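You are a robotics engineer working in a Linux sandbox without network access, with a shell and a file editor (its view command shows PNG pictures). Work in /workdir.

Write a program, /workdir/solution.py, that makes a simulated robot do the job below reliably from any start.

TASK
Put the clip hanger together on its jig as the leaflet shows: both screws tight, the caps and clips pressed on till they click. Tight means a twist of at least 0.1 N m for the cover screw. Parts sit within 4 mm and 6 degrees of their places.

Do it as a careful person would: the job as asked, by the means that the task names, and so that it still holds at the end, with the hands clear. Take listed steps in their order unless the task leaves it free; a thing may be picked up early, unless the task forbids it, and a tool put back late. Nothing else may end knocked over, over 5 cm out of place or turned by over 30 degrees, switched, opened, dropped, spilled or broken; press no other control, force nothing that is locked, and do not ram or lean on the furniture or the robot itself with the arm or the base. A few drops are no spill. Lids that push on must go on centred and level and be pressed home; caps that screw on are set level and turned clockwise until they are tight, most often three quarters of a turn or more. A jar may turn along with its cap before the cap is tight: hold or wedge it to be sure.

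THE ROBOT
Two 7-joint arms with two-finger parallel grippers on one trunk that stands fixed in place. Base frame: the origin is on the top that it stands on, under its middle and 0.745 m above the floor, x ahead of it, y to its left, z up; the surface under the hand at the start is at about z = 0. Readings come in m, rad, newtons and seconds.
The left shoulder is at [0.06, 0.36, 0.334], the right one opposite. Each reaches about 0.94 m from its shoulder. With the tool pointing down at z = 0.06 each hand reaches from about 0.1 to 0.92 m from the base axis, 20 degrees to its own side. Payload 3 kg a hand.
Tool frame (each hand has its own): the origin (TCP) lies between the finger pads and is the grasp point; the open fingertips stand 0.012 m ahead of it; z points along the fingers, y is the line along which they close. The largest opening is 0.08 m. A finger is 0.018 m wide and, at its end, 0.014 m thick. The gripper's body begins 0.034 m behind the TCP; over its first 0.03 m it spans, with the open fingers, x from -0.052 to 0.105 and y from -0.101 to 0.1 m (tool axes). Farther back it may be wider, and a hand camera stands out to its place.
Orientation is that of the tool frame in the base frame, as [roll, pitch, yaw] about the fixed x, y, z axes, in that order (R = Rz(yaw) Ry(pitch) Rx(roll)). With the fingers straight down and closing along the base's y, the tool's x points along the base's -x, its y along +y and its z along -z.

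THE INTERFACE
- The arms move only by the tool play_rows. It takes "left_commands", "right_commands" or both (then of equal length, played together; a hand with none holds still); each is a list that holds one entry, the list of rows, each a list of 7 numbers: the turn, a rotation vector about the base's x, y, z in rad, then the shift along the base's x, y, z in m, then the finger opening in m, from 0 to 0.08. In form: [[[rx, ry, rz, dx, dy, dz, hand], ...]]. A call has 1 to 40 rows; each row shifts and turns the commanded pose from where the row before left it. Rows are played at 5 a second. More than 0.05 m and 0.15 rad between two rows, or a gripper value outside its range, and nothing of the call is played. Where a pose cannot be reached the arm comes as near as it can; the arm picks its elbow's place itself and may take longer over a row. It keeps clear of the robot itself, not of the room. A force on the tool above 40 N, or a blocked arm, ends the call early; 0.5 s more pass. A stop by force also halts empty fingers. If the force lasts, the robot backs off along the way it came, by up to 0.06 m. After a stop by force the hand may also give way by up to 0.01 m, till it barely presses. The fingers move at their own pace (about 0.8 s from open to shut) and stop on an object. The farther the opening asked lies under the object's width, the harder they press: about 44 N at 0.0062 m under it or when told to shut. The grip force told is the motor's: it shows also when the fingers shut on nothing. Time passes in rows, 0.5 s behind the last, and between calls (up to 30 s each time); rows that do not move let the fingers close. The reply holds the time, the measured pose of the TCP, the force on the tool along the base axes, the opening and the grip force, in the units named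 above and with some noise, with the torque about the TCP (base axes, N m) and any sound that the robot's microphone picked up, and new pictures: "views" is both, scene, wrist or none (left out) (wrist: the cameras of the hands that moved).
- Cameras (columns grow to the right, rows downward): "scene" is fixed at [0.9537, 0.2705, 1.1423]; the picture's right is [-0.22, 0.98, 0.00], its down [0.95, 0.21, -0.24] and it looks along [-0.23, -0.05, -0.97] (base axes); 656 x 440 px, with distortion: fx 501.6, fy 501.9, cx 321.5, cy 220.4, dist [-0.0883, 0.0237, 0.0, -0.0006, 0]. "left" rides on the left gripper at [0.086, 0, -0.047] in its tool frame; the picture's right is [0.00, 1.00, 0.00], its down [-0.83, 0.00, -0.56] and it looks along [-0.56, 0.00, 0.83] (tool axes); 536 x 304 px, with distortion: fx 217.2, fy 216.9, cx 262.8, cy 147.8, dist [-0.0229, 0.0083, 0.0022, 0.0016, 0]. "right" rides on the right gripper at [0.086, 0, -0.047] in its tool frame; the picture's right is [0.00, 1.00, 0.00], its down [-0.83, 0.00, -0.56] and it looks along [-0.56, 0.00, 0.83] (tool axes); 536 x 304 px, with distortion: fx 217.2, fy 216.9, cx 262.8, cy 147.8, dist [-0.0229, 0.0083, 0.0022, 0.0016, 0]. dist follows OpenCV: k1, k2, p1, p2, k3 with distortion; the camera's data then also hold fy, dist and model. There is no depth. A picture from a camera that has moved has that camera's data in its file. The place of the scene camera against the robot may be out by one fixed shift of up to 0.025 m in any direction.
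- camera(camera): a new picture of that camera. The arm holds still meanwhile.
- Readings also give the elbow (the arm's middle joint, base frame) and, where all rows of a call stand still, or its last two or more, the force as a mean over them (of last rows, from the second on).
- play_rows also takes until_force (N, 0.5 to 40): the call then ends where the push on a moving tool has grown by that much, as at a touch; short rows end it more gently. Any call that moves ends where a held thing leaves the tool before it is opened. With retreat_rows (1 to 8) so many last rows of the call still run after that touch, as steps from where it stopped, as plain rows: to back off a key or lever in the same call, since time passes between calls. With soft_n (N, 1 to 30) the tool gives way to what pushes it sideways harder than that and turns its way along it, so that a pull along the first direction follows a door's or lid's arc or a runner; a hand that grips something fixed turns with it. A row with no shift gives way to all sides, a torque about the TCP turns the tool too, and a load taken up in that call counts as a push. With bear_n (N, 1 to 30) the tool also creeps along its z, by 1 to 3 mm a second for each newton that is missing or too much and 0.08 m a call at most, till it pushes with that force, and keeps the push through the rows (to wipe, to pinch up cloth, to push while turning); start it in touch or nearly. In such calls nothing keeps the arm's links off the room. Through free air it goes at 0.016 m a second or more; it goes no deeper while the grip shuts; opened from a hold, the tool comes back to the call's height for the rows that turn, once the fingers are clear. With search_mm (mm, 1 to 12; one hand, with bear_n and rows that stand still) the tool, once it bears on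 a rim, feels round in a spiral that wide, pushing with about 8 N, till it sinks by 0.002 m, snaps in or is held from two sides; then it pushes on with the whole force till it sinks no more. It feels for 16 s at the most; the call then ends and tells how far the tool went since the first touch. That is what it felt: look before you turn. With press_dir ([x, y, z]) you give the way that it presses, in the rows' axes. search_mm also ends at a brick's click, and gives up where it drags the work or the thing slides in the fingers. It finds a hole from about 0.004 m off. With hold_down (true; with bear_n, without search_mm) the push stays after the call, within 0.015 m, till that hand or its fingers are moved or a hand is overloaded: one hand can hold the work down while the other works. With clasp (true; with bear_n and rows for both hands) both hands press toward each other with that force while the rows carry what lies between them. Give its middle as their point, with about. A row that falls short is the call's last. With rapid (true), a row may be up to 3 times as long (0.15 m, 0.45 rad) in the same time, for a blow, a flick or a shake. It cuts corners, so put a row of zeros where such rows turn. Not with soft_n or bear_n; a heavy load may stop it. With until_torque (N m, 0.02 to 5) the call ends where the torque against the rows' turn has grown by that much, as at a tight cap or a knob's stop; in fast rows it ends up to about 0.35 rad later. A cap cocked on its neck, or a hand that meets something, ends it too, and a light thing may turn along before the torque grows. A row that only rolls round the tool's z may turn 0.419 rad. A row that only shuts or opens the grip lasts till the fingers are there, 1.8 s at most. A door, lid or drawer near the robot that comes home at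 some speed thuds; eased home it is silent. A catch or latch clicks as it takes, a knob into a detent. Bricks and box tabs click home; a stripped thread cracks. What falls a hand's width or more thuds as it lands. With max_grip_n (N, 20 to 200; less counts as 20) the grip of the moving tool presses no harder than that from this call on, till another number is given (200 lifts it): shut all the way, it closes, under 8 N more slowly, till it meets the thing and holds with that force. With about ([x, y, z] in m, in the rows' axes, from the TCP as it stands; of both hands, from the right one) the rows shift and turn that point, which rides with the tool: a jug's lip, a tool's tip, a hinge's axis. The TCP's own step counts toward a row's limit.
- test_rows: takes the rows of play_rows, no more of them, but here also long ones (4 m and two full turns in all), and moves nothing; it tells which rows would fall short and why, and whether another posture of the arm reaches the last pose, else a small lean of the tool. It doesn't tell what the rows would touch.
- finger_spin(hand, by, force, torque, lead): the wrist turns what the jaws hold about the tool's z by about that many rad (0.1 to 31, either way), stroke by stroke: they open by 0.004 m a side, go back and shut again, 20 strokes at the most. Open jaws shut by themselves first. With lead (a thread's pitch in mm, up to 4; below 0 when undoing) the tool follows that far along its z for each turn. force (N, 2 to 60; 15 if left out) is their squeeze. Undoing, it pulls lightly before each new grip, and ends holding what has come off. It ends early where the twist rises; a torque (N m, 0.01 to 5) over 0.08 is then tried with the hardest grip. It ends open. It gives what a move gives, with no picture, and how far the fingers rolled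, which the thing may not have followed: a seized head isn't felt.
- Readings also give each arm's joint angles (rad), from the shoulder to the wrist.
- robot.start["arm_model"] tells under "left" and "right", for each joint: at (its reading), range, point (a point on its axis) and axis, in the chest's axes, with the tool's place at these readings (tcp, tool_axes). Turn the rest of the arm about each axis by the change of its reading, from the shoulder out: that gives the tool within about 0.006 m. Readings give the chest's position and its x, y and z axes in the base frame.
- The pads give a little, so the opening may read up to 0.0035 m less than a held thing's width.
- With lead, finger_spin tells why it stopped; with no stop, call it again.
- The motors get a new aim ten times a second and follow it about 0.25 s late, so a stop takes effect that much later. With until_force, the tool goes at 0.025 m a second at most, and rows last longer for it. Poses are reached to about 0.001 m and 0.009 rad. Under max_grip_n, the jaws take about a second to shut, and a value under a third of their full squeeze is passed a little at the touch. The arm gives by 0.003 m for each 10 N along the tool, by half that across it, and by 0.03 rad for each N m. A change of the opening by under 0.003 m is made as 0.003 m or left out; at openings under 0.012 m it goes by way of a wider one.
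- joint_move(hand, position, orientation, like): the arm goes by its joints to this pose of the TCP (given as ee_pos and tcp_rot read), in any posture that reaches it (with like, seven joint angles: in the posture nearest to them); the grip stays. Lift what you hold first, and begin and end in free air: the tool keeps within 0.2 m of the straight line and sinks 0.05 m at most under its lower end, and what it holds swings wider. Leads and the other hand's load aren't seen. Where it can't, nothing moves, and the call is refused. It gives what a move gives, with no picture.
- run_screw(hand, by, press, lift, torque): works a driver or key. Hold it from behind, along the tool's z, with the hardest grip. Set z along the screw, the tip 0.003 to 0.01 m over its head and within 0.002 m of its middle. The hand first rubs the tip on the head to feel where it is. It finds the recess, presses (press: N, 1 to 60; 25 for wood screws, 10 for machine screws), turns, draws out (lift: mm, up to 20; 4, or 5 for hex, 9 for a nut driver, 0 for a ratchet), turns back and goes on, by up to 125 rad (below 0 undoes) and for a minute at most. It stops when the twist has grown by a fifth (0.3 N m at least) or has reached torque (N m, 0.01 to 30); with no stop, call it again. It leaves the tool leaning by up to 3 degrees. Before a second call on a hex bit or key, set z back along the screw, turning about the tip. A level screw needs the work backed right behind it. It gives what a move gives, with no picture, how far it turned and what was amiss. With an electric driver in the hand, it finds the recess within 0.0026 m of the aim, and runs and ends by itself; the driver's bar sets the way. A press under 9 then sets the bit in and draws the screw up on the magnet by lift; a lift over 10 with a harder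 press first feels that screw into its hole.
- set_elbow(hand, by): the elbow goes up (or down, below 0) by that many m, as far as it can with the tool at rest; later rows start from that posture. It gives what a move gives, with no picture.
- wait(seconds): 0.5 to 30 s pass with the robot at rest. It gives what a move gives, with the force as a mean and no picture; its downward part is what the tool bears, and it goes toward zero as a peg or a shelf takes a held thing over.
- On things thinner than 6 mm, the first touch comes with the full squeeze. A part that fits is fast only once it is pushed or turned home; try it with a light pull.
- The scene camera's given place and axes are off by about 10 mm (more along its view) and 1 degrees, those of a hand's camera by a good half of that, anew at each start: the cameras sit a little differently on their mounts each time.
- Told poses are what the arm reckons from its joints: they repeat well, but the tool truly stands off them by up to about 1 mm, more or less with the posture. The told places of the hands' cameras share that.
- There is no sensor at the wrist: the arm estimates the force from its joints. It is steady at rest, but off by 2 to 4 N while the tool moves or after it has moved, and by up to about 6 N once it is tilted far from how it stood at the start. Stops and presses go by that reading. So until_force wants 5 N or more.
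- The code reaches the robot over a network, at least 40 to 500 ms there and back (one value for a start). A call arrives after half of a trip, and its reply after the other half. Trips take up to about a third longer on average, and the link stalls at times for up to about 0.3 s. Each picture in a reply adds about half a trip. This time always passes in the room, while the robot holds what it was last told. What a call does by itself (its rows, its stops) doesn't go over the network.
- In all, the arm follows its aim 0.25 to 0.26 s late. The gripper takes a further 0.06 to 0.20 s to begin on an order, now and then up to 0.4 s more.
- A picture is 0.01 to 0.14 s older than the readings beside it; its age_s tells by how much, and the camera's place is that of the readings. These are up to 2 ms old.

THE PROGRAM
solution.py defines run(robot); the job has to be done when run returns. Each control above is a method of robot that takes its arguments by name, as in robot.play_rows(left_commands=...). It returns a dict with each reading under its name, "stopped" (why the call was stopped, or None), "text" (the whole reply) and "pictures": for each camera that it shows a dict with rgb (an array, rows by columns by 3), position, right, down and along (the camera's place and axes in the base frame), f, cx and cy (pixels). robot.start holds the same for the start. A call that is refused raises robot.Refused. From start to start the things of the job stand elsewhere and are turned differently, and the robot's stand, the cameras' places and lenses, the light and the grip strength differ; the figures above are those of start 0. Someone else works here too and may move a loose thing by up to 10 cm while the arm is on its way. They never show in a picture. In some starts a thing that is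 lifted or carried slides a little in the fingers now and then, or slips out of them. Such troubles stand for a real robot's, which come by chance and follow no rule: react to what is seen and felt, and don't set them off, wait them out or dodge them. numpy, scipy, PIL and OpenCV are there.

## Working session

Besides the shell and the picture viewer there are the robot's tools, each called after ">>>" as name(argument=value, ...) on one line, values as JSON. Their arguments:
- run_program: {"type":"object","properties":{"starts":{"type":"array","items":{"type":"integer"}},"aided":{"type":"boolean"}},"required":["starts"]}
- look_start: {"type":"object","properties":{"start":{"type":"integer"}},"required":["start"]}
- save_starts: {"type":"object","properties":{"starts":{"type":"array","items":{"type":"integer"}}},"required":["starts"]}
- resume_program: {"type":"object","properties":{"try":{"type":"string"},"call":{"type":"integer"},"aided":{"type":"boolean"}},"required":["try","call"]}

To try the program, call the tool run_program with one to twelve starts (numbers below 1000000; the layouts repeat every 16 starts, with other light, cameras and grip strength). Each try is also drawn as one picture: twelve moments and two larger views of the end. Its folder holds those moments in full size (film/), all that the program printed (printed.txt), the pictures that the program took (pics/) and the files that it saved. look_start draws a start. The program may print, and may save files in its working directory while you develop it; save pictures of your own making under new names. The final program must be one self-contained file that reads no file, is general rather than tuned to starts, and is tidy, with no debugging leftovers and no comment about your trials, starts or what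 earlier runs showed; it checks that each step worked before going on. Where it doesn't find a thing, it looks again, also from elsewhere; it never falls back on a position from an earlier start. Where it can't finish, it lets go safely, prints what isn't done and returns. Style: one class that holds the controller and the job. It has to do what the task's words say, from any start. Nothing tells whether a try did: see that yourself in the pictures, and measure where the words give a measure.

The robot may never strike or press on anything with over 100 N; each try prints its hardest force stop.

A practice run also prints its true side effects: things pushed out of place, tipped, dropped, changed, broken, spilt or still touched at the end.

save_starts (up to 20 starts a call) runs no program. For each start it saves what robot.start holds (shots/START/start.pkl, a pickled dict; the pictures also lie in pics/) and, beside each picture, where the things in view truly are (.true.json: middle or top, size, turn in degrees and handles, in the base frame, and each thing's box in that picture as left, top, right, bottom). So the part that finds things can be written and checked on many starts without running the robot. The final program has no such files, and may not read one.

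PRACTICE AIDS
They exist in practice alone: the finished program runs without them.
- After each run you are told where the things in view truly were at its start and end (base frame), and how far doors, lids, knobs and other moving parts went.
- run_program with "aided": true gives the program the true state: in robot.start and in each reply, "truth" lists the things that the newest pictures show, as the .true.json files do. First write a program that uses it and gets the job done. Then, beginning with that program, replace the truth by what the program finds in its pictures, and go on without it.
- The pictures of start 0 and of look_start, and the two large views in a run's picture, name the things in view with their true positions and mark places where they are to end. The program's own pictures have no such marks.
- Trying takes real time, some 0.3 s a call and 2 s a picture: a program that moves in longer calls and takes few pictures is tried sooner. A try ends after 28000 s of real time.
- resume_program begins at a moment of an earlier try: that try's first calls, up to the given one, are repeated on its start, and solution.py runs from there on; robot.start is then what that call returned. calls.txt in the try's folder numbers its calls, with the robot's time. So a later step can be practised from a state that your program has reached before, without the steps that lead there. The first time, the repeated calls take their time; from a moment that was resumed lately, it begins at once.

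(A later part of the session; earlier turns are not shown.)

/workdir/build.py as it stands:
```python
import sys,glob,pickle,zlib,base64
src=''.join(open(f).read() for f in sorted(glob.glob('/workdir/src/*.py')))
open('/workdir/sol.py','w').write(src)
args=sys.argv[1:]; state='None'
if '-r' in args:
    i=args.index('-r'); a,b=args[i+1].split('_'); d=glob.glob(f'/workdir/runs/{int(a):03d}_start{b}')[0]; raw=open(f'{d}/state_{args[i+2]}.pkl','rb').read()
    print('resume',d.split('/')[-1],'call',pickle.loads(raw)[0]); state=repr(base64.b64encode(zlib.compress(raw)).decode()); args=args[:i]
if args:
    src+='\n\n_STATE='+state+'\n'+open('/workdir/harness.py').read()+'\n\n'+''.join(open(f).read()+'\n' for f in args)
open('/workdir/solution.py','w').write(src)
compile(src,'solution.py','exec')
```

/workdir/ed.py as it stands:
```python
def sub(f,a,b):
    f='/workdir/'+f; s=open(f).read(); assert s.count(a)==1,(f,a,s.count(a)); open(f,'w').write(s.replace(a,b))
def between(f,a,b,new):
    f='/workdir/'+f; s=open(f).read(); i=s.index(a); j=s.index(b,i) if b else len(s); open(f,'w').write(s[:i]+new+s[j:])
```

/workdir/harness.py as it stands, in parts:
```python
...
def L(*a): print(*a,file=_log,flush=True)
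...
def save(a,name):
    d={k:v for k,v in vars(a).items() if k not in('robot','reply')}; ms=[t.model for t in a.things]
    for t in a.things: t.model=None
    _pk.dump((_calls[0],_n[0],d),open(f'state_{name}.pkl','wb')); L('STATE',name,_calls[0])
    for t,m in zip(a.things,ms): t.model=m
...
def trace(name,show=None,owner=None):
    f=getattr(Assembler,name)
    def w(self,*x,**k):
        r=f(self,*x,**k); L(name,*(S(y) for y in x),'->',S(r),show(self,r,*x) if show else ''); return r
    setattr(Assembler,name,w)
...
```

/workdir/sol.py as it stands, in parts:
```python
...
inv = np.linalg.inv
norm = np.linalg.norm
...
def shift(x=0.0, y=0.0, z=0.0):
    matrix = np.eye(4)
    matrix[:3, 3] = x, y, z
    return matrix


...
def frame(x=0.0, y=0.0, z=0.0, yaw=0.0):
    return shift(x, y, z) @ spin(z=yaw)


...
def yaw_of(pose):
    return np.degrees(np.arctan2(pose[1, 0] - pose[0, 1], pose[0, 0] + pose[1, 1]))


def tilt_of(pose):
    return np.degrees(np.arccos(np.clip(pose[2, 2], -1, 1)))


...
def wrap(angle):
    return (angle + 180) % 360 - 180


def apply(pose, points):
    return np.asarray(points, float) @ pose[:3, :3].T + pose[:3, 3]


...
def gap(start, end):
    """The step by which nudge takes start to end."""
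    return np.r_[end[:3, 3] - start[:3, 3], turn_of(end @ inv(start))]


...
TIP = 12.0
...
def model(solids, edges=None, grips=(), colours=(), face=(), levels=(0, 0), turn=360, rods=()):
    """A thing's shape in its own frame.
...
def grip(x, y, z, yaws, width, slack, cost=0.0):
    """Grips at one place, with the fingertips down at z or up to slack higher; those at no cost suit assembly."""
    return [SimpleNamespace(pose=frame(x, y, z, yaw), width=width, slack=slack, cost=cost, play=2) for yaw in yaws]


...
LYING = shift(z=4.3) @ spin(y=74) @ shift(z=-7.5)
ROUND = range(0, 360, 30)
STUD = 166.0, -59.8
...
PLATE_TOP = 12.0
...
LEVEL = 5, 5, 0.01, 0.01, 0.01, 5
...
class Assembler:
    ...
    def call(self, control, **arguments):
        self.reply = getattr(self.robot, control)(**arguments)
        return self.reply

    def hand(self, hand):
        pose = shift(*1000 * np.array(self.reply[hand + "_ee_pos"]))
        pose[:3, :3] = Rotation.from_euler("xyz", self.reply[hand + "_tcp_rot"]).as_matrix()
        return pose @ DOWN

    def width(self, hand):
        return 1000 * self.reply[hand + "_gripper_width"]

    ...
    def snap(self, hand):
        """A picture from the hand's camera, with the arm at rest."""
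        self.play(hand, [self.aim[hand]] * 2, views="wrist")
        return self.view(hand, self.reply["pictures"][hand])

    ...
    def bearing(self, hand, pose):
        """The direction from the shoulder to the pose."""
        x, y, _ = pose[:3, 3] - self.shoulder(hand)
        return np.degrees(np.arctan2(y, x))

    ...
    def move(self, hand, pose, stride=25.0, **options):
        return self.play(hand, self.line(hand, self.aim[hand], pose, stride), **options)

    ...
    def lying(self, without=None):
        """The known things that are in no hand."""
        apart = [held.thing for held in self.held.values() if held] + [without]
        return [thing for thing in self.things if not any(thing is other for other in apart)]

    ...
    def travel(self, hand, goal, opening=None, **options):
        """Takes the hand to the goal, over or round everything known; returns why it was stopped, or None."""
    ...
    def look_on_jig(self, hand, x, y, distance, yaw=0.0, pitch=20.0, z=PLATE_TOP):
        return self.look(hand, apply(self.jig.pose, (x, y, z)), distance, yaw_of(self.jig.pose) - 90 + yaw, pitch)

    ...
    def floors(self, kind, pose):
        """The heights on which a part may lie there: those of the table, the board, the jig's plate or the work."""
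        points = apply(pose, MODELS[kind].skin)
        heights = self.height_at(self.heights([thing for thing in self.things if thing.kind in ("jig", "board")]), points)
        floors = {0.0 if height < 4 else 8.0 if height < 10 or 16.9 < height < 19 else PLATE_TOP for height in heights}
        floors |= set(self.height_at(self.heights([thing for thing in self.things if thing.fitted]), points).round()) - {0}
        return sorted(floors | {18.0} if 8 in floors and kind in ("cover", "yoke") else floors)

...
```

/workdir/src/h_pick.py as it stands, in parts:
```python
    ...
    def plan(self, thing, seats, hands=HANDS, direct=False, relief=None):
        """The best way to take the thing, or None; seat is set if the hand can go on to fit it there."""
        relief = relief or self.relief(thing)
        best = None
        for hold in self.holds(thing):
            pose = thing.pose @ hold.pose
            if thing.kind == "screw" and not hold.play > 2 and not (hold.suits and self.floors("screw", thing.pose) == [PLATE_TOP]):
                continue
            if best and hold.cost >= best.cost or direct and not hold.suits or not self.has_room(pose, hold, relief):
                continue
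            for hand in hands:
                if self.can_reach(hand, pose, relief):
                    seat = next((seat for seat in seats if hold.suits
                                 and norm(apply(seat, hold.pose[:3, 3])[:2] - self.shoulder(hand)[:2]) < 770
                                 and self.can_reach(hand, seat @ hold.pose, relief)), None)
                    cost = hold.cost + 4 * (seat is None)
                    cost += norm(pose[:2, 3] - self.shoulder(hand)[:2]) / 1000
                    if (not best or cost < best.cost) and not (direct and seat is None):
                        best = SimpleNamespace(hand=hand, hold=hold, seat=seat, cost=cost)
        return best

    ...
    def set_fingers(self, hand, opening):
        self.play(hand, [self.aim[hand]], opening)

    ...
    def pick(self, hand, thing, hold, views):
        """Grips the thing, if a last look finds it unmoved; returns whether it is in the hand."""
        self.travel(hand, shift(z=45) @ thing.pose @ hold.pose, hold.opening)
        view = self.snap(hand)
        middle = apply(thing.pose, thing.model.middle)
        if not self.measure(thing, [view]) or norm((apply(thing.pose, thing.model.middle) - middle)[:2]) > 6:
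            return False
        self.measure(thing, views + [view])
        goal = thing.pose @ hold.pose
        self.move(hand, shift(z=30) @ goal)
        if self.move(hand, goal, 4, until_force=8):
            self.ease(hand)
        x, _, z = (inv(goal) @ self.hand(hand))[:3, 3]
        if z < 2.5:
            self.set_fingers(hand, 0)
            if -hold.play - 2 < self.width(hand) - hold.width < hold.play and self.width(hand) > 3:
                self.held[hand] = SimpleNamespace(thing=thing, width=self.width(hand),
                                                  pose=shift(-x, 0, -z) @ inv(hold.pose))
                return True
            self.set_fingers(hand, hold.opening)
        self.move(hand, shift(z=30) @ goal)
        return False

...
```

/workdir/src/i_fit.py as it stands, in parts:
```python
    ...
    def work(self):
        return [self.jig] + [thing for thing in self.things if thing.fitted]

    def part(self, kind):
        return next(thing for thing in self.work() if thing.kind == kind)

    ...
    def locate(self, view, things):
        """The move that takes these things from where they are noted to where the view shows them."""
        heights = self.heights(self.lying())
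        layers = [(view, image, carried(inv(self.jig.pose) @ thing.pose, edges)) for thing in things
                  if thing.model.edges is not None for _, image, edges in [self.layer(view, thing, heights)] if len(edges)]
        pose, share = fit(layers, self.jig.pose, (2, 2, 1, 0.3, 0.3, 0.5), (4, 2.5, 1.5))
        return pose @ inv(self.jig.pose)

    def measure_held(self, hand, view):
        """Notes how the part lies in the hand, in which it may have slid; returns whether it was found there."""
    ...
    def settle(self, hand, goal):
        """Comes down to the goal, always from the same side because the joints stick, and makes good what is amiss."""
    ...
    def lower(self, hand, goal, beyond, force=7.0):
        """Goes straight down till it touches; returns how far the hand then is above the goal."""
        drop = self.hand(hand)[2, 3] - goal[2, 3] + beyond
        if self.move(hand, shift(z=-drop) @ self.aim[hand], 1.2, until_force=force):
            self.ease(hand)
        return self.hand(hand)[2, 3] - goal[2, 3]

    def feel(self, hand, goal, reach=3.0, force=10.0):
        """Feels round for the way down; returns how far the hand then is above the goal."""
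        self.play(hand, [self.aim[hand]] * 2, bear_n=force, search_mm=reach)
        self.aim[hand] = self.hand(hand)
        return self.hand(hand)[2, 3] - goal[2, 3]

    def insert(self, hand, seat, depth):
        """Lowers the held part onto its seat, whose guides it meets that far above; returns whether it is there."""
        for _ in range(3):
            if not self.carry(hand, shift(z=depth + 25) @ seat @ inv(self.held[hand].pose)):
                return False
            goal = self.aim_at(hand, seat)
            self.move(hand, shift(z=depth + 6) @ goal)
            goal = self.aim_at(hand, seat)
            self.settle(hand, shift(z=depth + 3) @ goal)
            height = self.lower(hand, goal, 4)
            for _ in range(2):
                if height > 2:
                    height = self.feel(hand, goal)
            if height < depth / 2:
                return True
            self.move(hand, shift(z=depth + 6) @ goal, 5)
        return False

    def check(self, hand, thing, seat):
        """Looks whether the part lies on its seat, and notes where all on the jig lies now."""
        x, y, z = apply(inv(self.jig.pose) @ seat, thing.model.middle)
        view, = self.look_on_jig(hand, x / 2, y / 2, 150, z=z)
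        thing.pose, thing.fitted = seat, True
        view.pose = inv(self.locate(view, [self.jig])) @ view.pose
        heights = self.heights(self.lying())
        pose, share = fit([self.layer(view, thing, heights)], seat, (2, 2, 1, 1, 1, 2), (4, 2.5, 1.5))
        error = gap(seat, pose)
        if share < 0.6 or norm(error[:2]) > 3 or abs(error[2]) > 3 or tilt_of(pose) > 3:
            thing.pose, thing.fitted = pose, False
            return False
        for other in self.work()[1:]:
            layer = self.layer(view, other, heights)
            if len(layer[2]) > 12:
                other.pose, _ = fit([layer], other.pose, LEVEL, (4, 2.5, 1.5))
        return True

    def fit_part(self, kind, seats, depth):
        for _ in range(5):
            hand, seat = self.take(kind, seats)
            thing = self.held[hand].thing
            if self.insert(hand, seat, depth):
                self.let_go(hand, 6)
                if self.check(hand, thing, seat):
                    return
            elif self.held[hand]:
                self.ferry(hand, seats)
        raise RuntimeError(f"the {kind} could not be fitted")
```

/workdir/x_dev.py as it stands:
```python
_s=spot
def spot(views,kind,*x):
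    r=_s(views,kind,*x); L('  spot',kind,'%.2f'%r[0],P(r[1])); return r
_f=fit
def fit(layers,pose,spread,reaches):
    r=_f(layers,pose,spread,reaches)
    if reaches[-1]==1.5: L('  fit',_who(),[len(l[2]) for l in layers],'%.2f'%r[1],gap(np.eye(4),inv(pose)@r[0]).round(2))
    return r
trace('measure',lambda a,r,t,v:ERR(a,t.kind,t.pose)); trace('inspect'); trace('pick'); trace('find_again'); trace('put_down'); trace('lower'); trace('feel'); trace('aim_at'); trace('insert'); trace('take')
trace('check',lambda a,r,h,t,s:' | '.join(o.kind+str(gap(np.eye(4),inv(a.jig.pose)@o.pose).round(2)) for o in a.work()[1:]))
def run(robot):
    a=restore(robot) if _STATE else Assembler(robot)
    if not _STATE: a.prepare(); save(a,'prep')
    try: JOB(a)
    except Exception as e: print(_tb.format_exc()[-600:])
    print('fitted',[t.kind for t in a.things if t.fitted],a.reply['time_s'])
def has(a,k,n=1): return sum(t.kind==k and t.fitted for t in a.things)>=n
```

View /workdir/v/a.png

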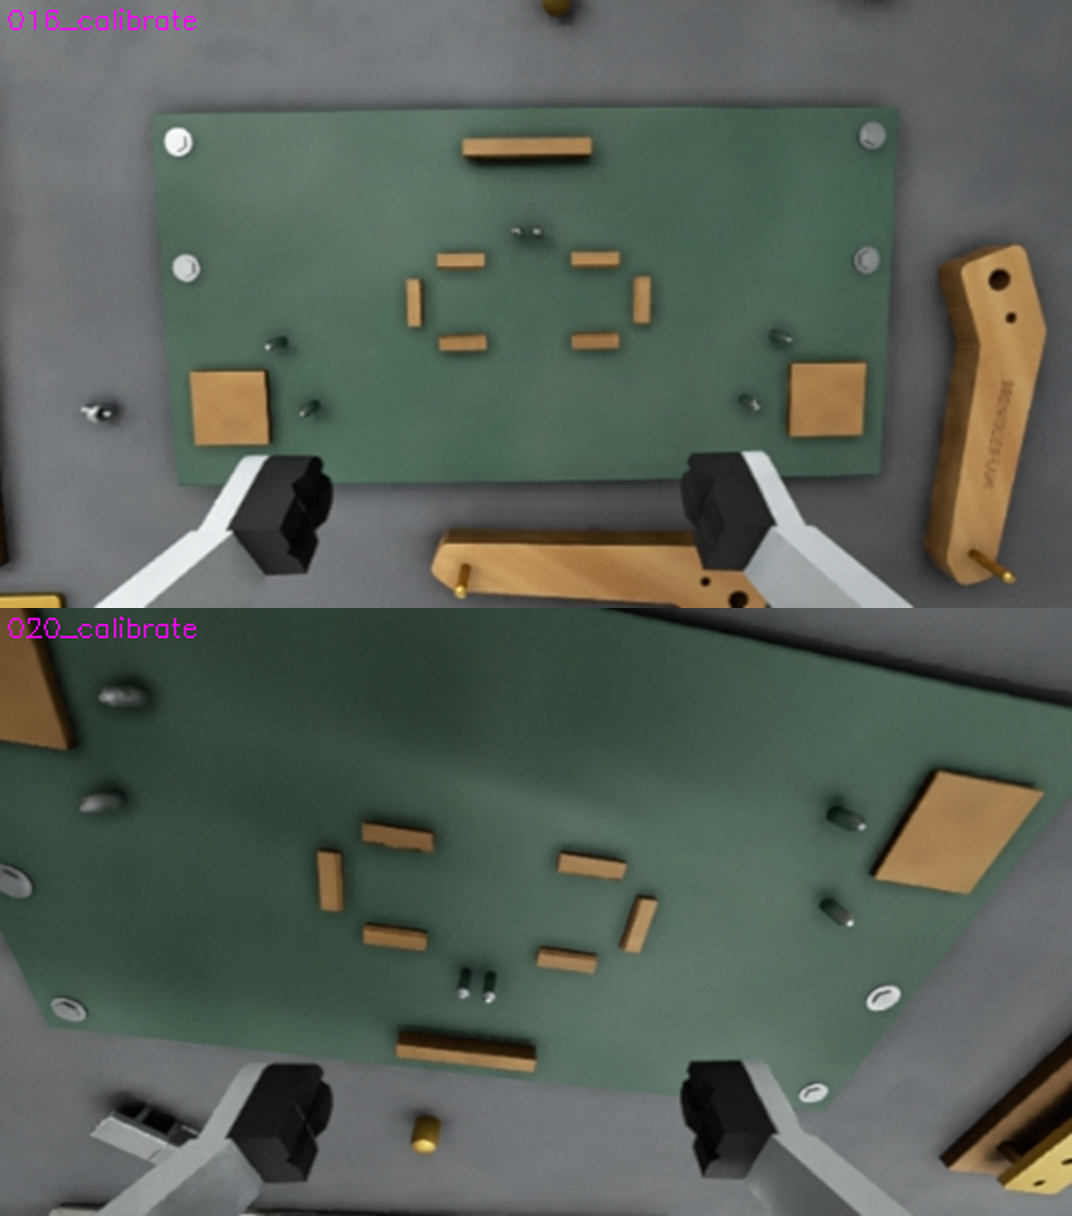

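```bash
cd /workdir && cat ed.py && python3 - <<'EOF'
from ed import *
sub('src/h_pick.py','''            if thing.kind == "screw" and not hold.play > 2 and not (hold.suits and self.floors("screw", thing.pose) == [PLATE_TOP]):
                continue
''','''            if thing.kind == "screw" and not hold.play > 2 and not hold.suits:
                continue
''')
sub('src/i_fit.py','''        view = self.snap(hand)
        self.measure_held(hand, view)
''','''        view = self.snap(hand)
        if self.held[hand].thing.model.edges is not None:
            self.measure_held(hand, view)
''')
sub('src/i_fit.py','bear_n=force, search_mm=reach)','bear_n=force, search_mm=reach, press_dir=[0, 0, -1])')
sub('src/i_fit.py','if height < depth / 2:','if height < max(depth / 3, 2.5):')
between('src/i_fit.py','    def check(self','    def fit_part(','''    def review(self, hand, point):
        """Looks at this point of the work and notes where its parts lie now; returns the view."""
        x, y, z = apply(inv(self.jig.pose), point)
        view, = self.look_on_jig(hand, x / 2, y / 2, 170, z=z)
        view.pose = inv(self.locate(view, [self.jig])) @ view.pose
        heights = self.heights(self.lying())
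        for thing in self.work()[1:]:
            if thing.model.edges is not None:
                layer = self.layer(view, thing, heights)
                if len(layer[2]) > 12:
                    thing.pose, _ = fit([layer], thing.pose, LEVEL, (4, 2.5, 1.5))
        return view

    def check(self, hand, thing, seat):
        """Looks whether the part lies on its seat."""
        thing.pose, thing.fitted = seat, True
        view = self.review(hand, apply(seat, thing.model.middle))
        pose, share = fit([self.layer(view, thing, self.heights(self.lying()))], thing.pose, (2, 2, 1, 1, 1, 2), (4, 2.5, 1.5))
        error = gap(seat, pose)
        if share < 0.6 or norm(error[:2]) > 3 or abs(error[2]) > 3 or tilt_of(pose) > 2:
            thing.pose, thing.fitted = pose, False
        return thing.fitted

    def touch(self, hand, pose, opening):
        """Lowers the fingertips from above onto what lies near the pose's height; returns their height at the touch."""
        goal = pose @ shift(z=TIP)
        self.travel(hand, shift(z=22) @ goal, opening)
        self.settle(hand, shift(z=13) @ goal)
        return self.lower(hand, goal, 3, 6)

    def tighten(self, hand, thing, seat):
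        """Turns the screw that stands on the seat till its head is down and the pads slip at their hardest grip."""
        x, y, z = apply(self.part("cover").pose, (0, 0, 5))
        over = frame(*seat[:2, 3], z, self.bearing(hand, seat))
        thing.pose, thing.fitted = seat, True
        for turns in (6, 3, 3):
            cover = self.touch(hand, over, 22)
            self.move(hand, shift(z=1.2) @ self.aim[hand])
            self.set_fingers(hand, 0)
            if cover > 2.5 or abs(self.width(hand) - 10) > 2:
                break
            self.spin_fingers(hand, 2 * np.pi * turns, 20)
            if self.touch(hand, over, 0) - cover < 4.8:
                self.move(hand, shift(z=6) @ self.aim[hand])
                self.touch(hand, over, 22)
                self.move(hand, shift(z=1.2) @ self.aim[hand])
                self.spin_fingers(hand, 3 * np.pi, 45)
                thing.pose = shift(z=z - 11 - seat[2, 3]) @ seat
                return True
            self.move(hand, shift(z=6) @ self.aim[hand])
        self.set_fingers(hand, 22)
        self.move(hand, shift(z=20) @ self.aim[hand])
        thing.pose, thing.fitted = shift(*seat[:2, 3], z) @ LYING, False
        return False

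    def spin_fingers(self, hand, angle, force):
        """Turns what is between the fingers clockwise by this many rad, then lifts the open hand off."""
        for _ in range(8):
            if angle > 1:
                reply = self.call("finger_spin", hand=hand, by=min(angle, 30), force=force, torque=0.25, lead=0.05)
                angle -= abs(reply["fingers rolled"])
        self.aim[hand], self.opening[hand] = self.hand(hand), self.width(hand)
        self.move(hand, shift(z=15) @ self.aim[hand], 10)

''')
sub('src/i_fit.py','''                if self.check(hand, thing, seat):
                    return
''','''                if (self.tighten if kind == "screw" else self.check)(hand, thing, seat):
                    return
''')
EOF
cat > x_job.py <<'EOF'
trace('touch'); trace('tighten')
def W(a,x,y,z,yaw=0): 
    p=a.part('yoke').pose; return frame(*p[:2,3],0,yaw_of(p))@frame(x,y,z,yaw)
def JOB(a):
    if not has(a,'yoke'): a.fit_part('yoke',[a.jig.pose@shift(z=12)],5); save(a,'yoke')
    for k,z,d in(('hook',16,12),('right arm',16,19),('left arm',16,19),('cover',30,5)):
        if not has(a,k): a.fit_part(k,[W(a,0,0,z)],d); save(a,k.replace(' ',''))
    for n,x in((1,24),(2,-24)):
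        if not has(a,'screw',n): a.fit_part('screw',[W(a,x,0,28.5,y-90) for y in sorted(ROUND,key=lambda y:abs(wrap(y)))],6.5); save(a,'screw%d'%n)
    if not has(a,'bar'):
        a.review('left',W(a,0,-60,30)[:3,3])
        r,l=(apply(a.part(k).pose,(s*STUD[0],STUD[1],14)) for k,s in(('right arm',1),('left arm',-1))); L('studs',r,l,norm(r-l))
        a.fit_part('bar',[frame(*(r+l)/2,np.degrees(np.arctan2(*(r-l)[1::-1])))],19); save(a,'bar')
EOF
cat > x_fix.py <<'EOF'
_JOB=JOB
def JOB(a):
    t=min((t for t in a.things if t.kind=='screw'),key=lambda t:norm(t.pose[:2,3]-(665,194))); t.fitted=True; t.pose=W(a,24,0,24)
    _JOB(a)
EOF
python3 build.py x_dev.py x_job.py x_fix.py -r 22_0 spun
```

```text
def sub(f,a,b):
    f='/workdir/'+f; s=open(f).read(); assert s.count(a)==1,(f,a,s.count(a)); open(f,'w').write(s.replace(a,b))
def between(f,a,b,new):
    f='/workdir/'+f; s=open(f).read(); i=s.index(a); j=s.index(b,i) if b else len(s); open(f,'w').write(s[:i]+new+s[j:])
resume 022_start0 call 284
```

>>> resume_program(try="022_start0", call=284, aided=true)

```text
start 0: the program ran to its end; ended at 1910 s after 289 calls; force stops 0; side effects: none; picture: runs/024_start0/film.png
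truly, at the start (base frame, m): pinned yoke middle [0.85, -0.16, 0.012], turned 89.0 degrees; brass hook middle [0.473, -0.292, 0.005], turned 87.0 degrees; left hanger arm middle [0.822, 0.209, 0.017], turned 59.0 degrees; right hanger arm middle [0.734, 0.422, 0.017], turned 21.0 degrees; yoke cover middle [0.585, -0.165, 0.021], turned 180.0 degrees; cranked trouser bar middle [0.671, 0.536, 0.008], turned 180.0 degrees; cover screw middle [0.725, -0.075, 0.004], turned -48.0 degrees; cover screw middle [0.707, -0.266, 0.012], turned 18.0 degrees; domed cap middle [0.462, -0.112, 0.008], turned -164.0 degrees; trouser clip middle [0.632, 0.637, 0.007], turned 163.0 degrees; domed cap middle [0.505, 0.186, 0.008], turned -133.0 degrees; trouser clip middle [0.475, 0.336, 0.007], turned -39.0 degrees; fittings board middle [0.667, -0.205, 0.009], turned 90.0 degrees; stubby screwdriver middle [0.501, 0.636, 0.052], turned -77.0 degrees; leaflet middle [0.307, 0.21, 0.133], turned 95.0 degrees; screwdriver stand middle [0.5, 0.638, 0.019], turned 106.0 degrees
truly, at the end (base frame, m): pinned yoke middle [0.665, 0.169, 0.024], turned 90.0 degrees; brass hook middle [0.621, 0.169, 0.023], turned 91.0 degrees; left hanger arm middle [0.694, 0.073, 0.033], turned 90.0 degrees; right hanger arm middle [0.694, 0.266, 0.033], turned 90.0 degrees; yoke cover middle [0.665, 0.169, 0.032], turned -90.0 degrees; cranked trouser bar middle [0.738, 0.169, 0.038], turned 90.0 degrees; cover screw middle [0.665, 0.145, 0.031], turned 164.0 degrees; cover screw middle [0.665, 0.193, 0.032], turned -175.0 degrees; domed cap middle [0.462, -0.112, 0.008], turned -164.0 degrees; trouser clip middle [0.632, 0.637, 0.007], turned 163.0 degrees; trouser clip middle [0.475, 0.336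, 0.007], turned -39.0 degrees; fittings board middle [0.667, -0.205, 0.009], turned 90.0 degrees; leaflet middle [0.307, 0.21, 0.133], turned 95.0 degrees
, line 1561, in JOB
    a.fit_part('bar',[frame(*(r+l)/2,np.degrees(np.arctan2(*(r-l)[1::-1])))],19); save(a,'bar')
    ~~~~~~~~~~^^^^^^^^^^^^^^^^^^^^^^^^^^^^^^^^^^^^^^^^^^^^^^^^^^^^^^^^^^^^^^^^^^
  File "solution.py", line 1448, in fit_part
    hand, seat = self.take(kind, seats)
                 ~~~~~~~~~^^^^^^^^^^^^^
  File "solution.py", line 1517, in w
    r=f(self,*x,**k); L(name,*(S(y) for y in x),'->',S(r),show(self,r,*x) if show else ''); return r
  File "solution.py", line 1287, in take
    raise RuntimeError(f"the {kind} could not be taken")
RuntimeError: the bar could not be taken

fitted ['yoke', 'cover', 'right arm', 'left arm', 'hook', 'screw', 'screw'] 1909.7
```

```bash
cd /workdir && grep -vE 'spot|  fit|raiseelbow|travel|survey' runs/024_start0/log.txt | cut -c1-190 | head -100
```

```text
   #288 889s inspect r  views=wrist (748.9 -58.8 40.6 y23.7 t0.3) w17.7 F [-1.  1.  2.]  
measure screw(724.4 -81.8 2.2 y87.6 t74.0) [v86] -> True err [-0.3  0.4  0.3] yaw -0.4 tilt 74
inspect right screw(724.4 -81.8 2.2 y87.6 t74.0) -> [v86] 
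   #290 894s pick r  views=wrist (724.2 -70.4 57.8 y87.8 t0.1) w24.8 F [-0.  1.  0.]  
measure screw(725.1 -80.3 2.2 y90.0 t74.0) [v87] -> True err [0.1 1.9 0.3] yaw 0.0 tilt 74
measure screw(725.9 -82.0 2.2 y94.4 t74.0) [v86 v87] -> True err [0.3 0.2 0.3] yaw 0.4 tilt 74
   #291 895s pick r   (724.5 -69.9 43.0 y94.7 t0.1) w24.8 F [-3.  1.  2.]  
   #292 897s pick r  until_f=8 (725.2 -72.0 12.5 y94.5 t0.4) w24.8 F [-0.  3.  2.]  
   #293 899s setfingers r   (725.2 -72.1 12.5 y94.5 t0.4) w9.6 F [-0.  2.  2.]  
pick right screw(725.9 -82.0 2.2 y94.4 t74.0) {pose=(-7.1 0.0 12.6 y0.0 t74.0) width=11 opening=25 play=8 suits=False cost=1.57} [v86] -> True 
   #296 907s putdown r  until_f=6 (673.0 -10.8 24.8 y-150.3 t0.3) w9.7 F [-0. -0.  3.] row 10 (right hand): TOUCH 
   #297 908s ease r   (673.2 -10.6 25.7 y-150.3 t0.3) w9.7 F [0. 0. 2.]  
   #298 909s setfingers r   (673.2 -10.6 25.6 y-149.8 t0.3) w17.7 F [ 0. -0.  2.]  
   #299 911s letgo r   (672.5 -10.8 56.0 y-149.8 t0.3) w17.7 F [0. 1. 2.]  
put_down right (681.0 -5.0 14.2 y-150.0 t74.0) -> None 
   #303 929s inspect l  views=wrist (674.7 -49.4 39.5 y-90.4 t19.9) w17.3 F [0. 1. 0.]  
measure screw(651.1 -5.2 14.2 y-119.3 t74.0) [v88] -> True err [-28.4  -1.5   0.3] yaw -0.3 tilt 74
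inspect left screw(651.1 -5.2 14.2 y-119.3 t74.0) -> [v88] 
   #306 934s pick l  views=wrist (645.3 -14.7 70.1 y-119.2 t0.2) w25.2 F [-0.  0.  0.]  
measure screw(636.3 -9.4 14.2 y17.1 t74.0) [v89] -> True err [-32.8   2.7   0.3] yaw 0.1 tilt 74
pick left screw(636.3 -9.4 14.2 y17.1 t74.0) {pose=(-9.0 0.0 13.2 y0.0 t74.0) width=11 opening=25 play=8 suits=False cost=1.97} [v88] -> False 
   #310 952s inspect r  views=wrist (669.9 9.9 68.3 y31.6 t20.0) w17.7 F [ 1.  1. -1.]  
measure screw(683.5 -6.2 14.2 y-155.7 t74.0) [v90] -> True err [1.  0.9 0.3] yaw 0.3 tilt 74
inspect right screw(683.5 -6.2 14.2 y-155.7 t74.0) -> [v90] 
   #312 960s pick r  views=wrist (672.6 -10.0 68.5 y-155.4 t0.1) w24.8 F [0. 0. 3.]  
measure screw(683.1 -6.0 14.2 y-152.2 t74.0) [v91] -> True err [0.8 0.7 0.3] yaw -0.2 tilt 74
measure screw(683.4 -6.3 14.2 y-155.2 t74.0) [v90 v91] -> True err [0.8 0.6 0.3] yaw -0.2 tilt 74
   #313 961s pick r   (672.2 -9.9 53.4 y-154.9 t0.1) w24.8 F [2. 0. 2.]  
   #314 963s pick r  until_f=8 (673.5 -10.6 24.7 y-154.9 t0.1) w24.8 F [ 0. -1.  2.]  
   #315 964s setfingers r   (674.0 -11.3 24.8 y-155.4 t0.1) w9.7 F [-0.  1.  1.]  
pick right screw(683.4 -6.3 14.2 y-155.2 t74.0) {pose=(-7.1 0.0 12.6 y0.0 t74.0) width=11 opening=25 play=8 suits=False cost=1.57} [v90] -> True 
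   #318 970s putdown r  until_f=6 (671.5 -11.1 24.4 y-150.2 t0.1) w9.7 F [-1.  2.  3.] row 10 (right hand): TOUCH 
   #319 971s ease r   (671.4 -11.4 25.5 y-150.2 t0.1) w9.7 F [-0.  2.  2.]  
   #320 973s setfingers r   (671.4 -11.4 25.4 y-150.2 t0.1) w17.7 F [-0.  2.  2.]  
   #321 974s letgo r   (671.5 -10.9 55.2 y-150.2 t0.1) w17.7 F [0. 1. 0.]  
put_down right (681.0 -5.0 14.2 y-150.0 t74.0) -> None 
   #325 993s inspect l  views=wrist (675.5 -48.3 40.8 y-90.5 t20.0) w25.2 F [-1. -0.  1.]  
measure screw(651.0 -5.2 14.2 y-119.1 t74.0) [v92] -> True err [-26.5  -1.5   0.3] yaw -0.1 tilt 74
inspect left screw(651.0 -5.2 14.2 y-119.1 t74.0) -> [v92] 
   #327 998s pick l  views=wrist (647.5 -12.9 71.4 y-119.0 t0.1) w25.2 F [-1. -0. -1.]  
measure screw(636.2 -9.1 14.2 y16.8 t74.0) [v93] -> True err [-30.9   3.    0.3] yaw -0.2 tilt 74
pick left screw(636.2 -9.1 14.2 y16.8 t74.0) {pose=(-9.0 0.0 13.2 y0.0 t74.0) width=11 opening=25 play=8 suits=False cost=1.97} [v92] -> False 
   #331 1015s inspect r  views=wrist (671.4 9.9 67.9 y31.4 t19.9) w17.7 F [3. 2. 0.]  
measure screw(681.2 -5.9 14.2 y-152.6 t74.0) [v94] -> True err [0.8 0.8 0.3] yaw 0.4 tilt 74
inspect right screw(681.2 -5.9 14.2 y-152.6 t74.0) -> [v94] 
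   #333 1023s pick r  views=wrist (671.5 -10.0 68.6 y-152.4 t0.2) w24.8 F [1. 2. 1.]  
measure screw(678.4 -7.7 14.2 y-156.0 t74.0) [v95] -> True err [-2.1 -0.6  0.3] yaw 0.0 tilt 74
measure screw(681.1 -6.2 14.2 y-153.1 t74.0) [v94 v95] -> True err [0.7 0.6 0.3] yaw -0.1 tilt 74
   #334 1025s pick r   (671.0 -10.5 53.6 y-152.9 t0.2) w24.8 F [1. 0. 0.]  
   #335 1027s pick r  until_f=8 (671.1 -10.5 24.4 y-152.9 t0.2) w24.8 F [0. 2. 1.] row 8 (right hand): TOUCH 
   #336 1028s ease r   (671.2 -10.5 24.4 y-152.9 t0.2) w24.8 F [-0.  2.  1.]  
   #337 1030s setfingers r   (671.2 -10.5 24.4 y-152.9 t0.2) w9.6 F [0. 3. 1.]  
pick right screw(681.1 -6.2 14.2 y-153.1 t74.0) {pose=(-7.1 0.0 12.6 y0.0 t74.0) width=11 opening=25 play=8 suits=False cost=1.57} [v94] -> True 
   #340 1035s putdown r  until_f=6 (672.3 -10.3 24.5 y-150.0 t0.1) w9.6 F [-0.  0.  2.] row 10 (right hand): TOUCH 
   #341 1036s ease r   (672.2 -10.2 25.4 y-150.0 t0.1) w9.6 F [1. 1. 1.]  
   #342 1038s setfingers r   (672.2 -10.3 25.3 y-150.1 t0.1) w17.5 F [1. 1. 1.]  
   #343 1039s letgo r   (671.4 -10.2 54.8 y-150.0 t0.1) w17.5 F [ 0. -1. -0.]  
put_down right (681.0 -5.0 14.2 y-150.0 t74.0) -> None 
   #347 1056s inspect l  views=wrist (675.3 -47.8 41.1 y-90.2 t19.7) w25.2 F [-1.  0.  1.]  
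measure screw(681.5 -3.8 14.2 y-149.1 t74.0) [v96] -> True err [0.3 1.5 0.3] yaw -0.1 tilt 74
inspect left screw(681.5 -3.8 14.2 y-149.1 t74.0) -> [v96] 
   #349 1062s pick l  views=wrist (667.5 -11.7 73.1 y-149.0 t45.0) w25.2 F [0. 0. 2.]  
measure screw(681.3 -2.9 14.2 y-148.3 t74.0) [v97] -> True err [0.2 2.3 0.3] yaw -0.3 tilt 74
measure screw(681.0 -2.9 14.2 y-146.7 t74.0) [v96 v97] -> True err [0.  2.1 0.3] yaw 0.3 tilt 74
   #350 1063s pick l   (667.0 -11.5 57.5 y-146.9 t45.0) w25.2 F [-1. -1.  2.]  
   #351 1065s pick l  until_f=8 (667.0 -11.0 27.4 y-147.0 t45.0) w25.2 F [ 0. -1.  4.]  
   #352 1066s setfingers l   (666.9 -11.0 27.4 y-147.0 t45.0) w9.5 F [ 0. -1.  4.]  
pick left screw(681.0 -2.9 14.2 y-146.7 t74.0) {pose=(-8.2 0.0 19.5 y0.0 t29.0) width=11 opening=25 play=2 suits=True cost=0.57} [v96] -> True 
take screw [(664.2 147.1 28.5 y0.0 t0.0) (664.2 147.1 28.5 y30.0 t0.0) (664.2 147.1 28.5 y-30.0 t0.0) (664.2 147.1 28.5 y60.0 t0.0) (664.2 147.1 28.5 y-60.0 t0.0) (664.2 147.1 28.5 y90.0 t0.
   #354 1074s aimat l  views=wrist (657.6 143.8 79.7 y29.6 t29.0) w9.5 F [ 0. -2.  2.]  
aim_at left (664.2 147.1 28.5 y30.0 t0.0) -> (657.0 144.6 47.8 y30.0 t29.1) 
   #355 1074s insert l   (657.4 145.7 60.5 y29.8 t29.3) w9.5 F [ 0. -1.  3.]  
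   #356 1076s aimat l  views=wrist (657.3 145.4 60.7 y29.7 t29.2) w9.5 F [ 0. -1.  3.]  
aim_at left (664.2 147.1 28.5 y30.0 t0.0) -> (656.9 144.6 47.9 y30.0 t29.1) 
   #357 1078s settle l   (657.4 145.4 57.7 y30.1 t29.5) w9.5 F [-1. -0.  1.]  
   #358 1080s settle l   (656.5 144.5 57.5 y29.7 t28.9) w9.5 F [ 1. -1.  2.]  
   #359 1082s lower l  until_f=7.00 (657.0 144.1 53.7 y29.7 t28.9) w9.5 F [ 0. -1.  2.] row 8 (left hand): TOUCH 
   #360 1083s ease l   (655.7 144.9 54.5 y29.7 t28.9) w9.5 F [ 1. -2.  2.]  
lower left (656.9 144.6 47.9 y30.0 t29.1) 4 -> 6.64 
   #361 1091s feel l  bear_n=10.00 search_=3.00 press_d=[0 0 -1] (657.8 143.1 49.2 y28.8 t28.0) w9.5 F [-1. -1.  3.] row 2 (left hand): SANK {'the left tool went since the first touch': [0.0
feel left (656.9 144.6 47.9 y30.0 t29.1) -> 1.34 
insert left (664.2 147.1 28.5 y30.0 t0.0) 6.50 -> True 
   #362 1092s setfingers l   (657.8 143.2 49.2 y28.8 t28.0) w15.4 F [ 0. -1.  3.]  
   #363 1093s letgo l   (657.4 143.7 78.4 y28.8 t28.0) w15.4 F [ 0. -1.  1.]  
   #366 1100s settle l   (663.9 147.4 59.8 y-19.3 t0.3) w22.3 F [0. 0. 2.]  
   #367 1104s lower l  until_f=6 (663.9 147.7 46.4 y-19.3 t0.3) w22.3 F [-1.  0.  1.] row 14 (left hand): TOUCH 
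   #368 1104s ease l   (664.0 147.7 46.4 y-19.3 t0.3) w22.3 F [-1. -0.  1.]  
lower left (664.2 147.1 47.0 y-19.4 t0.0) 3 6 -> -0.60 
touch left (664.2 147.1 35.0 y-19.4 t0.0) 22 -> -0.60 
   #369 1105s tighten l   (664.1 147.6 47.3 y-19.3 t0.3) w22.3 F [-1.  0.  1.]  
   #370 1106s setfingers l   (664.0 147.7 48.2 y-19.3 t0.3) w9.5 F [-1. -0.  1.]  
   #371 1168s spinfingers l finger_spin by=30 force=20 torque=0.25 lead=0.05 (664.1 146.3 46.3 y119.8 t0.5) w17.7 F [-2. -0.  0.]  {'fingers rolled': 19.548, 'strokes': 7}
   #372 1236s spinfingers l finger_spin by=18.15 force=20 torque=0.25 lead=0.05 (663.7 146.5 47.2 y-152.5 t0.3) w16.8 F [-1.  1.  1.] it turns too hard, or the strokes slip, at about 0.15 N 
   #373 1255s spinfingers l finger_spin by=4.43 force=20 torque=0.25 lead=0.05 (663.0 147.5 48.0 y133.4 t0.1) w16.2 F [-1.  0.  1.]  {'fingers rolled': 4.433, 'strokes': 3}
   #374 1256s spinfingers l   (662.9 147.5 62.7 y133.4 t0.1) w16.2 F [-1. -0. -1.]  
   #377 1266s settle l   (662.5 147.2 59.0 y-19.2 t0.3) w0.0 F [-0.  0.  1.]  
   #378 1268s settle l   (664.5 147.7 60.3 y-19.3 t0.2) w0.0 F [-2.  0.  1.]  
   #379 1271s lower l  until_f=6 (664.9 147.5 50.2 y-19.3 t0.2) w0.0 F [-2. -1.  2.] row 11 (left hand): TOUCH 
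   #380 1272s ease l   (664.9 147.4 50.2 y-19.3 t0.2) w0.0 F [-2. -0.  1.]  
lower left (664.2 147.1 47.0 y-19.4 t0.0) 3 6 -> 3.20 
```

```bash
cd /workdir && grep -vE 'spot|  fit|raiseelbow|travel|survey|settle|ease|setfing' runs/024_start0/log.txt | sed -n '/#373/,$p' | sed 's/ F \[/ F[/; s/  */ /g' | cut -c1-260 | head -64; grep '#372' runs/024_start0/log.txt
```

```text
 #373 1255s spinfingers l finger_spin by=4.43 force=20 torque=0.25 lead=0.05 (663.0 147.5 48.0 y133.4 t0.1) w16.2 F[-1. 0. 1.] {'fingers rolled': 4.433, 'strokes': 3}
 #374 1256s spinfingers l (662.9 147.5 62.7 y133.4 t0.1) w16.2 F[-1. -0. -1.] 
 #379 1271s lower l until_f=6 (664.9 147.5 50.2 y-19.3 t0.2) w0.0 F[-2. -1. 2.] row 11 (left hand): TOUCH 
lower left (664.2 147.1 47.0 y-19.4 t0.0) 3 6 -> 3.20 
touch left (664.2 147.1 35.0 y-19.4 t0.0) 0 -> 3.20 
 #381 1273s tighten l (664.8 147.8 56.7 y-19.3 t0.2) w0.0 F[-1. 1. 0.] 
 #385 1282s lower l until_f=6 (664.5 147.0 46.3 y-19.5 t0.0) w22.1 F[-0. -0. 2.] row 14 (left hand): TOUCH 
lower left (664.2 147.1 47.0 y-19.4 t0.0) 3 6 -> 0.50 
touch left (664.2 147.1 35.0 y-19.4 t0.0) 22 -> 0.50 
 #387 1284s tighten l (664.6 146.9 48.4 y-19.4 t0.0) w22.1 F[-1. -0. 0.] 
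 #388 1314s spinfingers l finger_spin by=9.42 force=45 torque=0.25 lead=0.05 (663.5 146.5 47.7 y175.1 t0.5) w16.1 F[-1. -0. 0.] the twist at the wrist rose to the torque asked for {'fingers rolled': 5.445, 'strokes': 4}
 #389 1333s spinfingers l finger_spin by=3.98 force=45 torque=0.25 lead=0.05 (664.8 146.2 48.0 y127.4 t0.3) w16.6 F[0. 0. 0.] {'fingers rolled': 3.979, 'strokes': 2}
 #390 1334s spinfingers l (664.5 145.9 63.3 y127.4 t0.3) w16.6 F[-0. 1. -1.] 
tighten left screw(664.2 147.1 24.0 y30.0 t0.0) (664.2 147.1 28.5 y30.0 t0.0) -> True 
STATE screw2 390
 #393 1345s review l views=wrist (715.3 171.3 121.3 y-0.0 t20.0) w16.6 F[-1. 1. -1.] 
studs [725.28896032 336.61022853 30.56008722] [724.56060397 5.03069293 30.00488333] 331.58080039270214
 #396 1351s inspect l views=wrist (684.1 540.8 146.4 y14.9 t20.1) w16.6 F[-2. -0. -2.] 
inspect left bar(672.9 524.3 0.0 y179.2 t0.0) -> [] 
 #399 1357s findagain l views=wrist (669.9 537.1 204.8 y14.9 t20.1) w16.6 F[-2. 1. -0.] 
find_again left bar(668.9 524.2 0.0 y180.0 t0.0) -> None 
 #401 1363s inspect l views=wrist (680.4 540.3 146.4 y14.9 t20.1) w16.6 F[-2. 0. 0.] 
inspect left bar(668.9 524.2 0.0 y180.0 t0.0) -> [] 
 #403 1368s findagain l views=wrist (665.9 536.8 204.9 y14.9 t20.1) w16.6 F[-0. 1. -2.] 
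find_again left bar(670.7 526.0 0.0 y180.0 t0.0) -> None 
 #405 1373s inspect l views=wrist (682.6 542.1 147.2 y14.9 t20.1) w16.6 F[-2. 0. -1.] 
inspect left bar(670.7 526.0 0.0 y180.0 t0.0) -> [] 
 #407 1378s findagain l views=wrist (668.2 538.7 204.9 y14.9 t20.1) w16.6 F[-0. 1. -1.] 
find_again left bar(670.6 525.8 0.0 y180.0 t0.0) -> None 
 #409 1384s inspect l views=wrist (681.8 542.1 146.4 y14.9 t20.1) w16.6 F[-2. 2. -1.] 
inspect left bar(670.6 525.8 0.0 y180.0 t0.0) -> [] 
 #411 1388s findagain l views=wrist (668.9 537.8 204.6 y14.9 t20.1) w16.6 F[-1. 0. -1.] 
find_again left bar(670.4 525.7 0.0 y180.0 t0.0) -> None 
 #413 1394s inspect l views=wrist (680.0 541.0 146.9 y15.3 t20.1) w16.6 F[-1. 0. -1.] 
measure bar(670.3 524.6 0.0 y179.7 t0.0) [v109] -> True err [-0.6 1.1 -0.5] yaw -0.3 tilt 0
inspect left bar(670.3 524.6 0.0 y179.7 t0.0) -> [v109] 
 #415 1404s pick l views=wrist (669.0 552.2 57.9 y179.9 t0.4) w27.8 F[-1. -0. 1.] 
measure bar(668.1 524.7 0.0 y179.8 t0.0) [v110] -> True err [-2.9 1.2 -0.5] yaw -0.2 tilt 0
measure bar(668.1 524.7 0.0 y179.8 t0.0) [v109 v110] -> True err [-2.8 1.2 -0.5] yaw -0.2 tilt 0
 #416 1406s pick l (666.8 551.6 43.1 y179.9 t0.4) w27.8 F[-0. 0. 1.] 
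 #417 1408s pick l until_f=8 (666.8 551.7 12.7 y179.9 t0.4) w27.8 F[-1. 0. 2.] 
pick left bar(668.1 524.7 0.0 y179.8 t0.0) {pose=(0.0 -28.0 14.0 y0.0 t0.0) width=14 opening=28 play=2 suits=True cost=0.57} [v109] -> True 
take bar [(724.9 170.8 30.3 y89.9 t0.0)] -> [left (724.9 170.8 30.3 y89.9 t0.0)] 
 #422 1414s letgo l (673.6 523.2 69.4 y-159.0 t0.4) w21.0 F[-0. -0. -0.] 
insert left (724.9 170.8 30.3 y89.9 t0.0) 19 -> False 
 #424 1421s inspect l views=wrist (690.8 511.4 146.4 y12.5 t19.9) w21.0 F[-1. 1. -0.] 
measure bar(676.4 511.3 -0.0 y-170.6 t0.0) [v111] -> True err [-0.7 0.6 -0.5] yaw 0.4 tilt 0
inspect left bar(676.4 511.3 -0.0 y-170.6 t0.0) -> [v111] 
 #426 1431s pick l views=wrist (669.8 537.3 58.3 y-170.4 t0.3) w28.1 F[-1. -1. 1.] 
measure bar(674.7 511.1 -0.0 y-170.6 t0.0) [v112] -> True err [-2.3 0.5 -0.5] yaw 0.4 tilt 0
measure bar(675.6 511.2 0.0 y-170.6 t0.0) [v111 v112] -> True err [-1.4 0.5 -0.5] yaw 0.4 tilt 0
 #427 1432s pick l (670.9 538.4 44.0 y-170.8 t0.2) w28.1 F[-1. -0. 1.] 
 #428 1434s pick l until_f=8 (671.1 538.6 13.4 y-170.8 t0.2) w28.1 F[-2. -1. 0.] 
pick left bar(675.6 511.2 0.0 y-170.6 t0.0) {pose=(0.0 -28.0 14.0 y0.0 t0.0) width=14 opening=28 play=2 suits=True cost=0.57} [v111] -> True 
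take bar [(724.9 170.8 30.3 y89.9 t0.0)] -> [left (724.9 170.8 30.3 y89.9 t0.0)] 
 #431 1444s aimat l views=wrist (753.8 168.5 86.7 y89.8 t0.3) w13.0 F[-1. 0. -1.] 
aim_at left (724.9 170.8 30.3 y89.9 t0.0) -> (752.8 170.6 45.8 y90.1 t2.3) 
 #432 1445s insert l (752.7 170.6 71.6 y90.2 t2.7) w13.0 F[-1. 1. 1.] 
 #433 1446s aimat l views=wrist (752.7 171.0 71.6 y90.3 t2.6) w13.0 F[-2. 1. 1.] 
aim_at left (724.9 170.8 30.3 y89.9 t0.0) -> (753.1 170.6 45.8 y90.0 t2.1) 
 #436 1454s lower l until_f=7.00 (753.6 170.7 53.6 y90.0 t1.6) w13.0 F[-1. 1. 2.] row 16 (left hand): TOUCH 
lower left (753.1 170.6 45.8 y90.0 t2.1) 4 -> 8.43 
 #438 1458s feel l bear_n=10.00 search_=3.00 press_d=[0 0 -1] (753.8 171.2 43.6 y90.1 t1.8) w13.0 F[-2. 0. 1.] row 2 (left hand): SANK {'the left tool went since the first touch': [0.0003, 0.0004, -0.0098]}
feel left (753.1 170.6 45.8 y90.0 t2.1) -> -2.17 
   #372 1236s spinfingers l finger_spin by=18.15 force=20 torque=0.25 lead=0.05 (663.7 146.5 47.2 y-152.5 t0.3) w16.8 F [-1.  1.  1.] it turns too hard, or the strokes slip, at about 0.15 N m {'fingers rolled': 13.718, 'strokes': 7}
```

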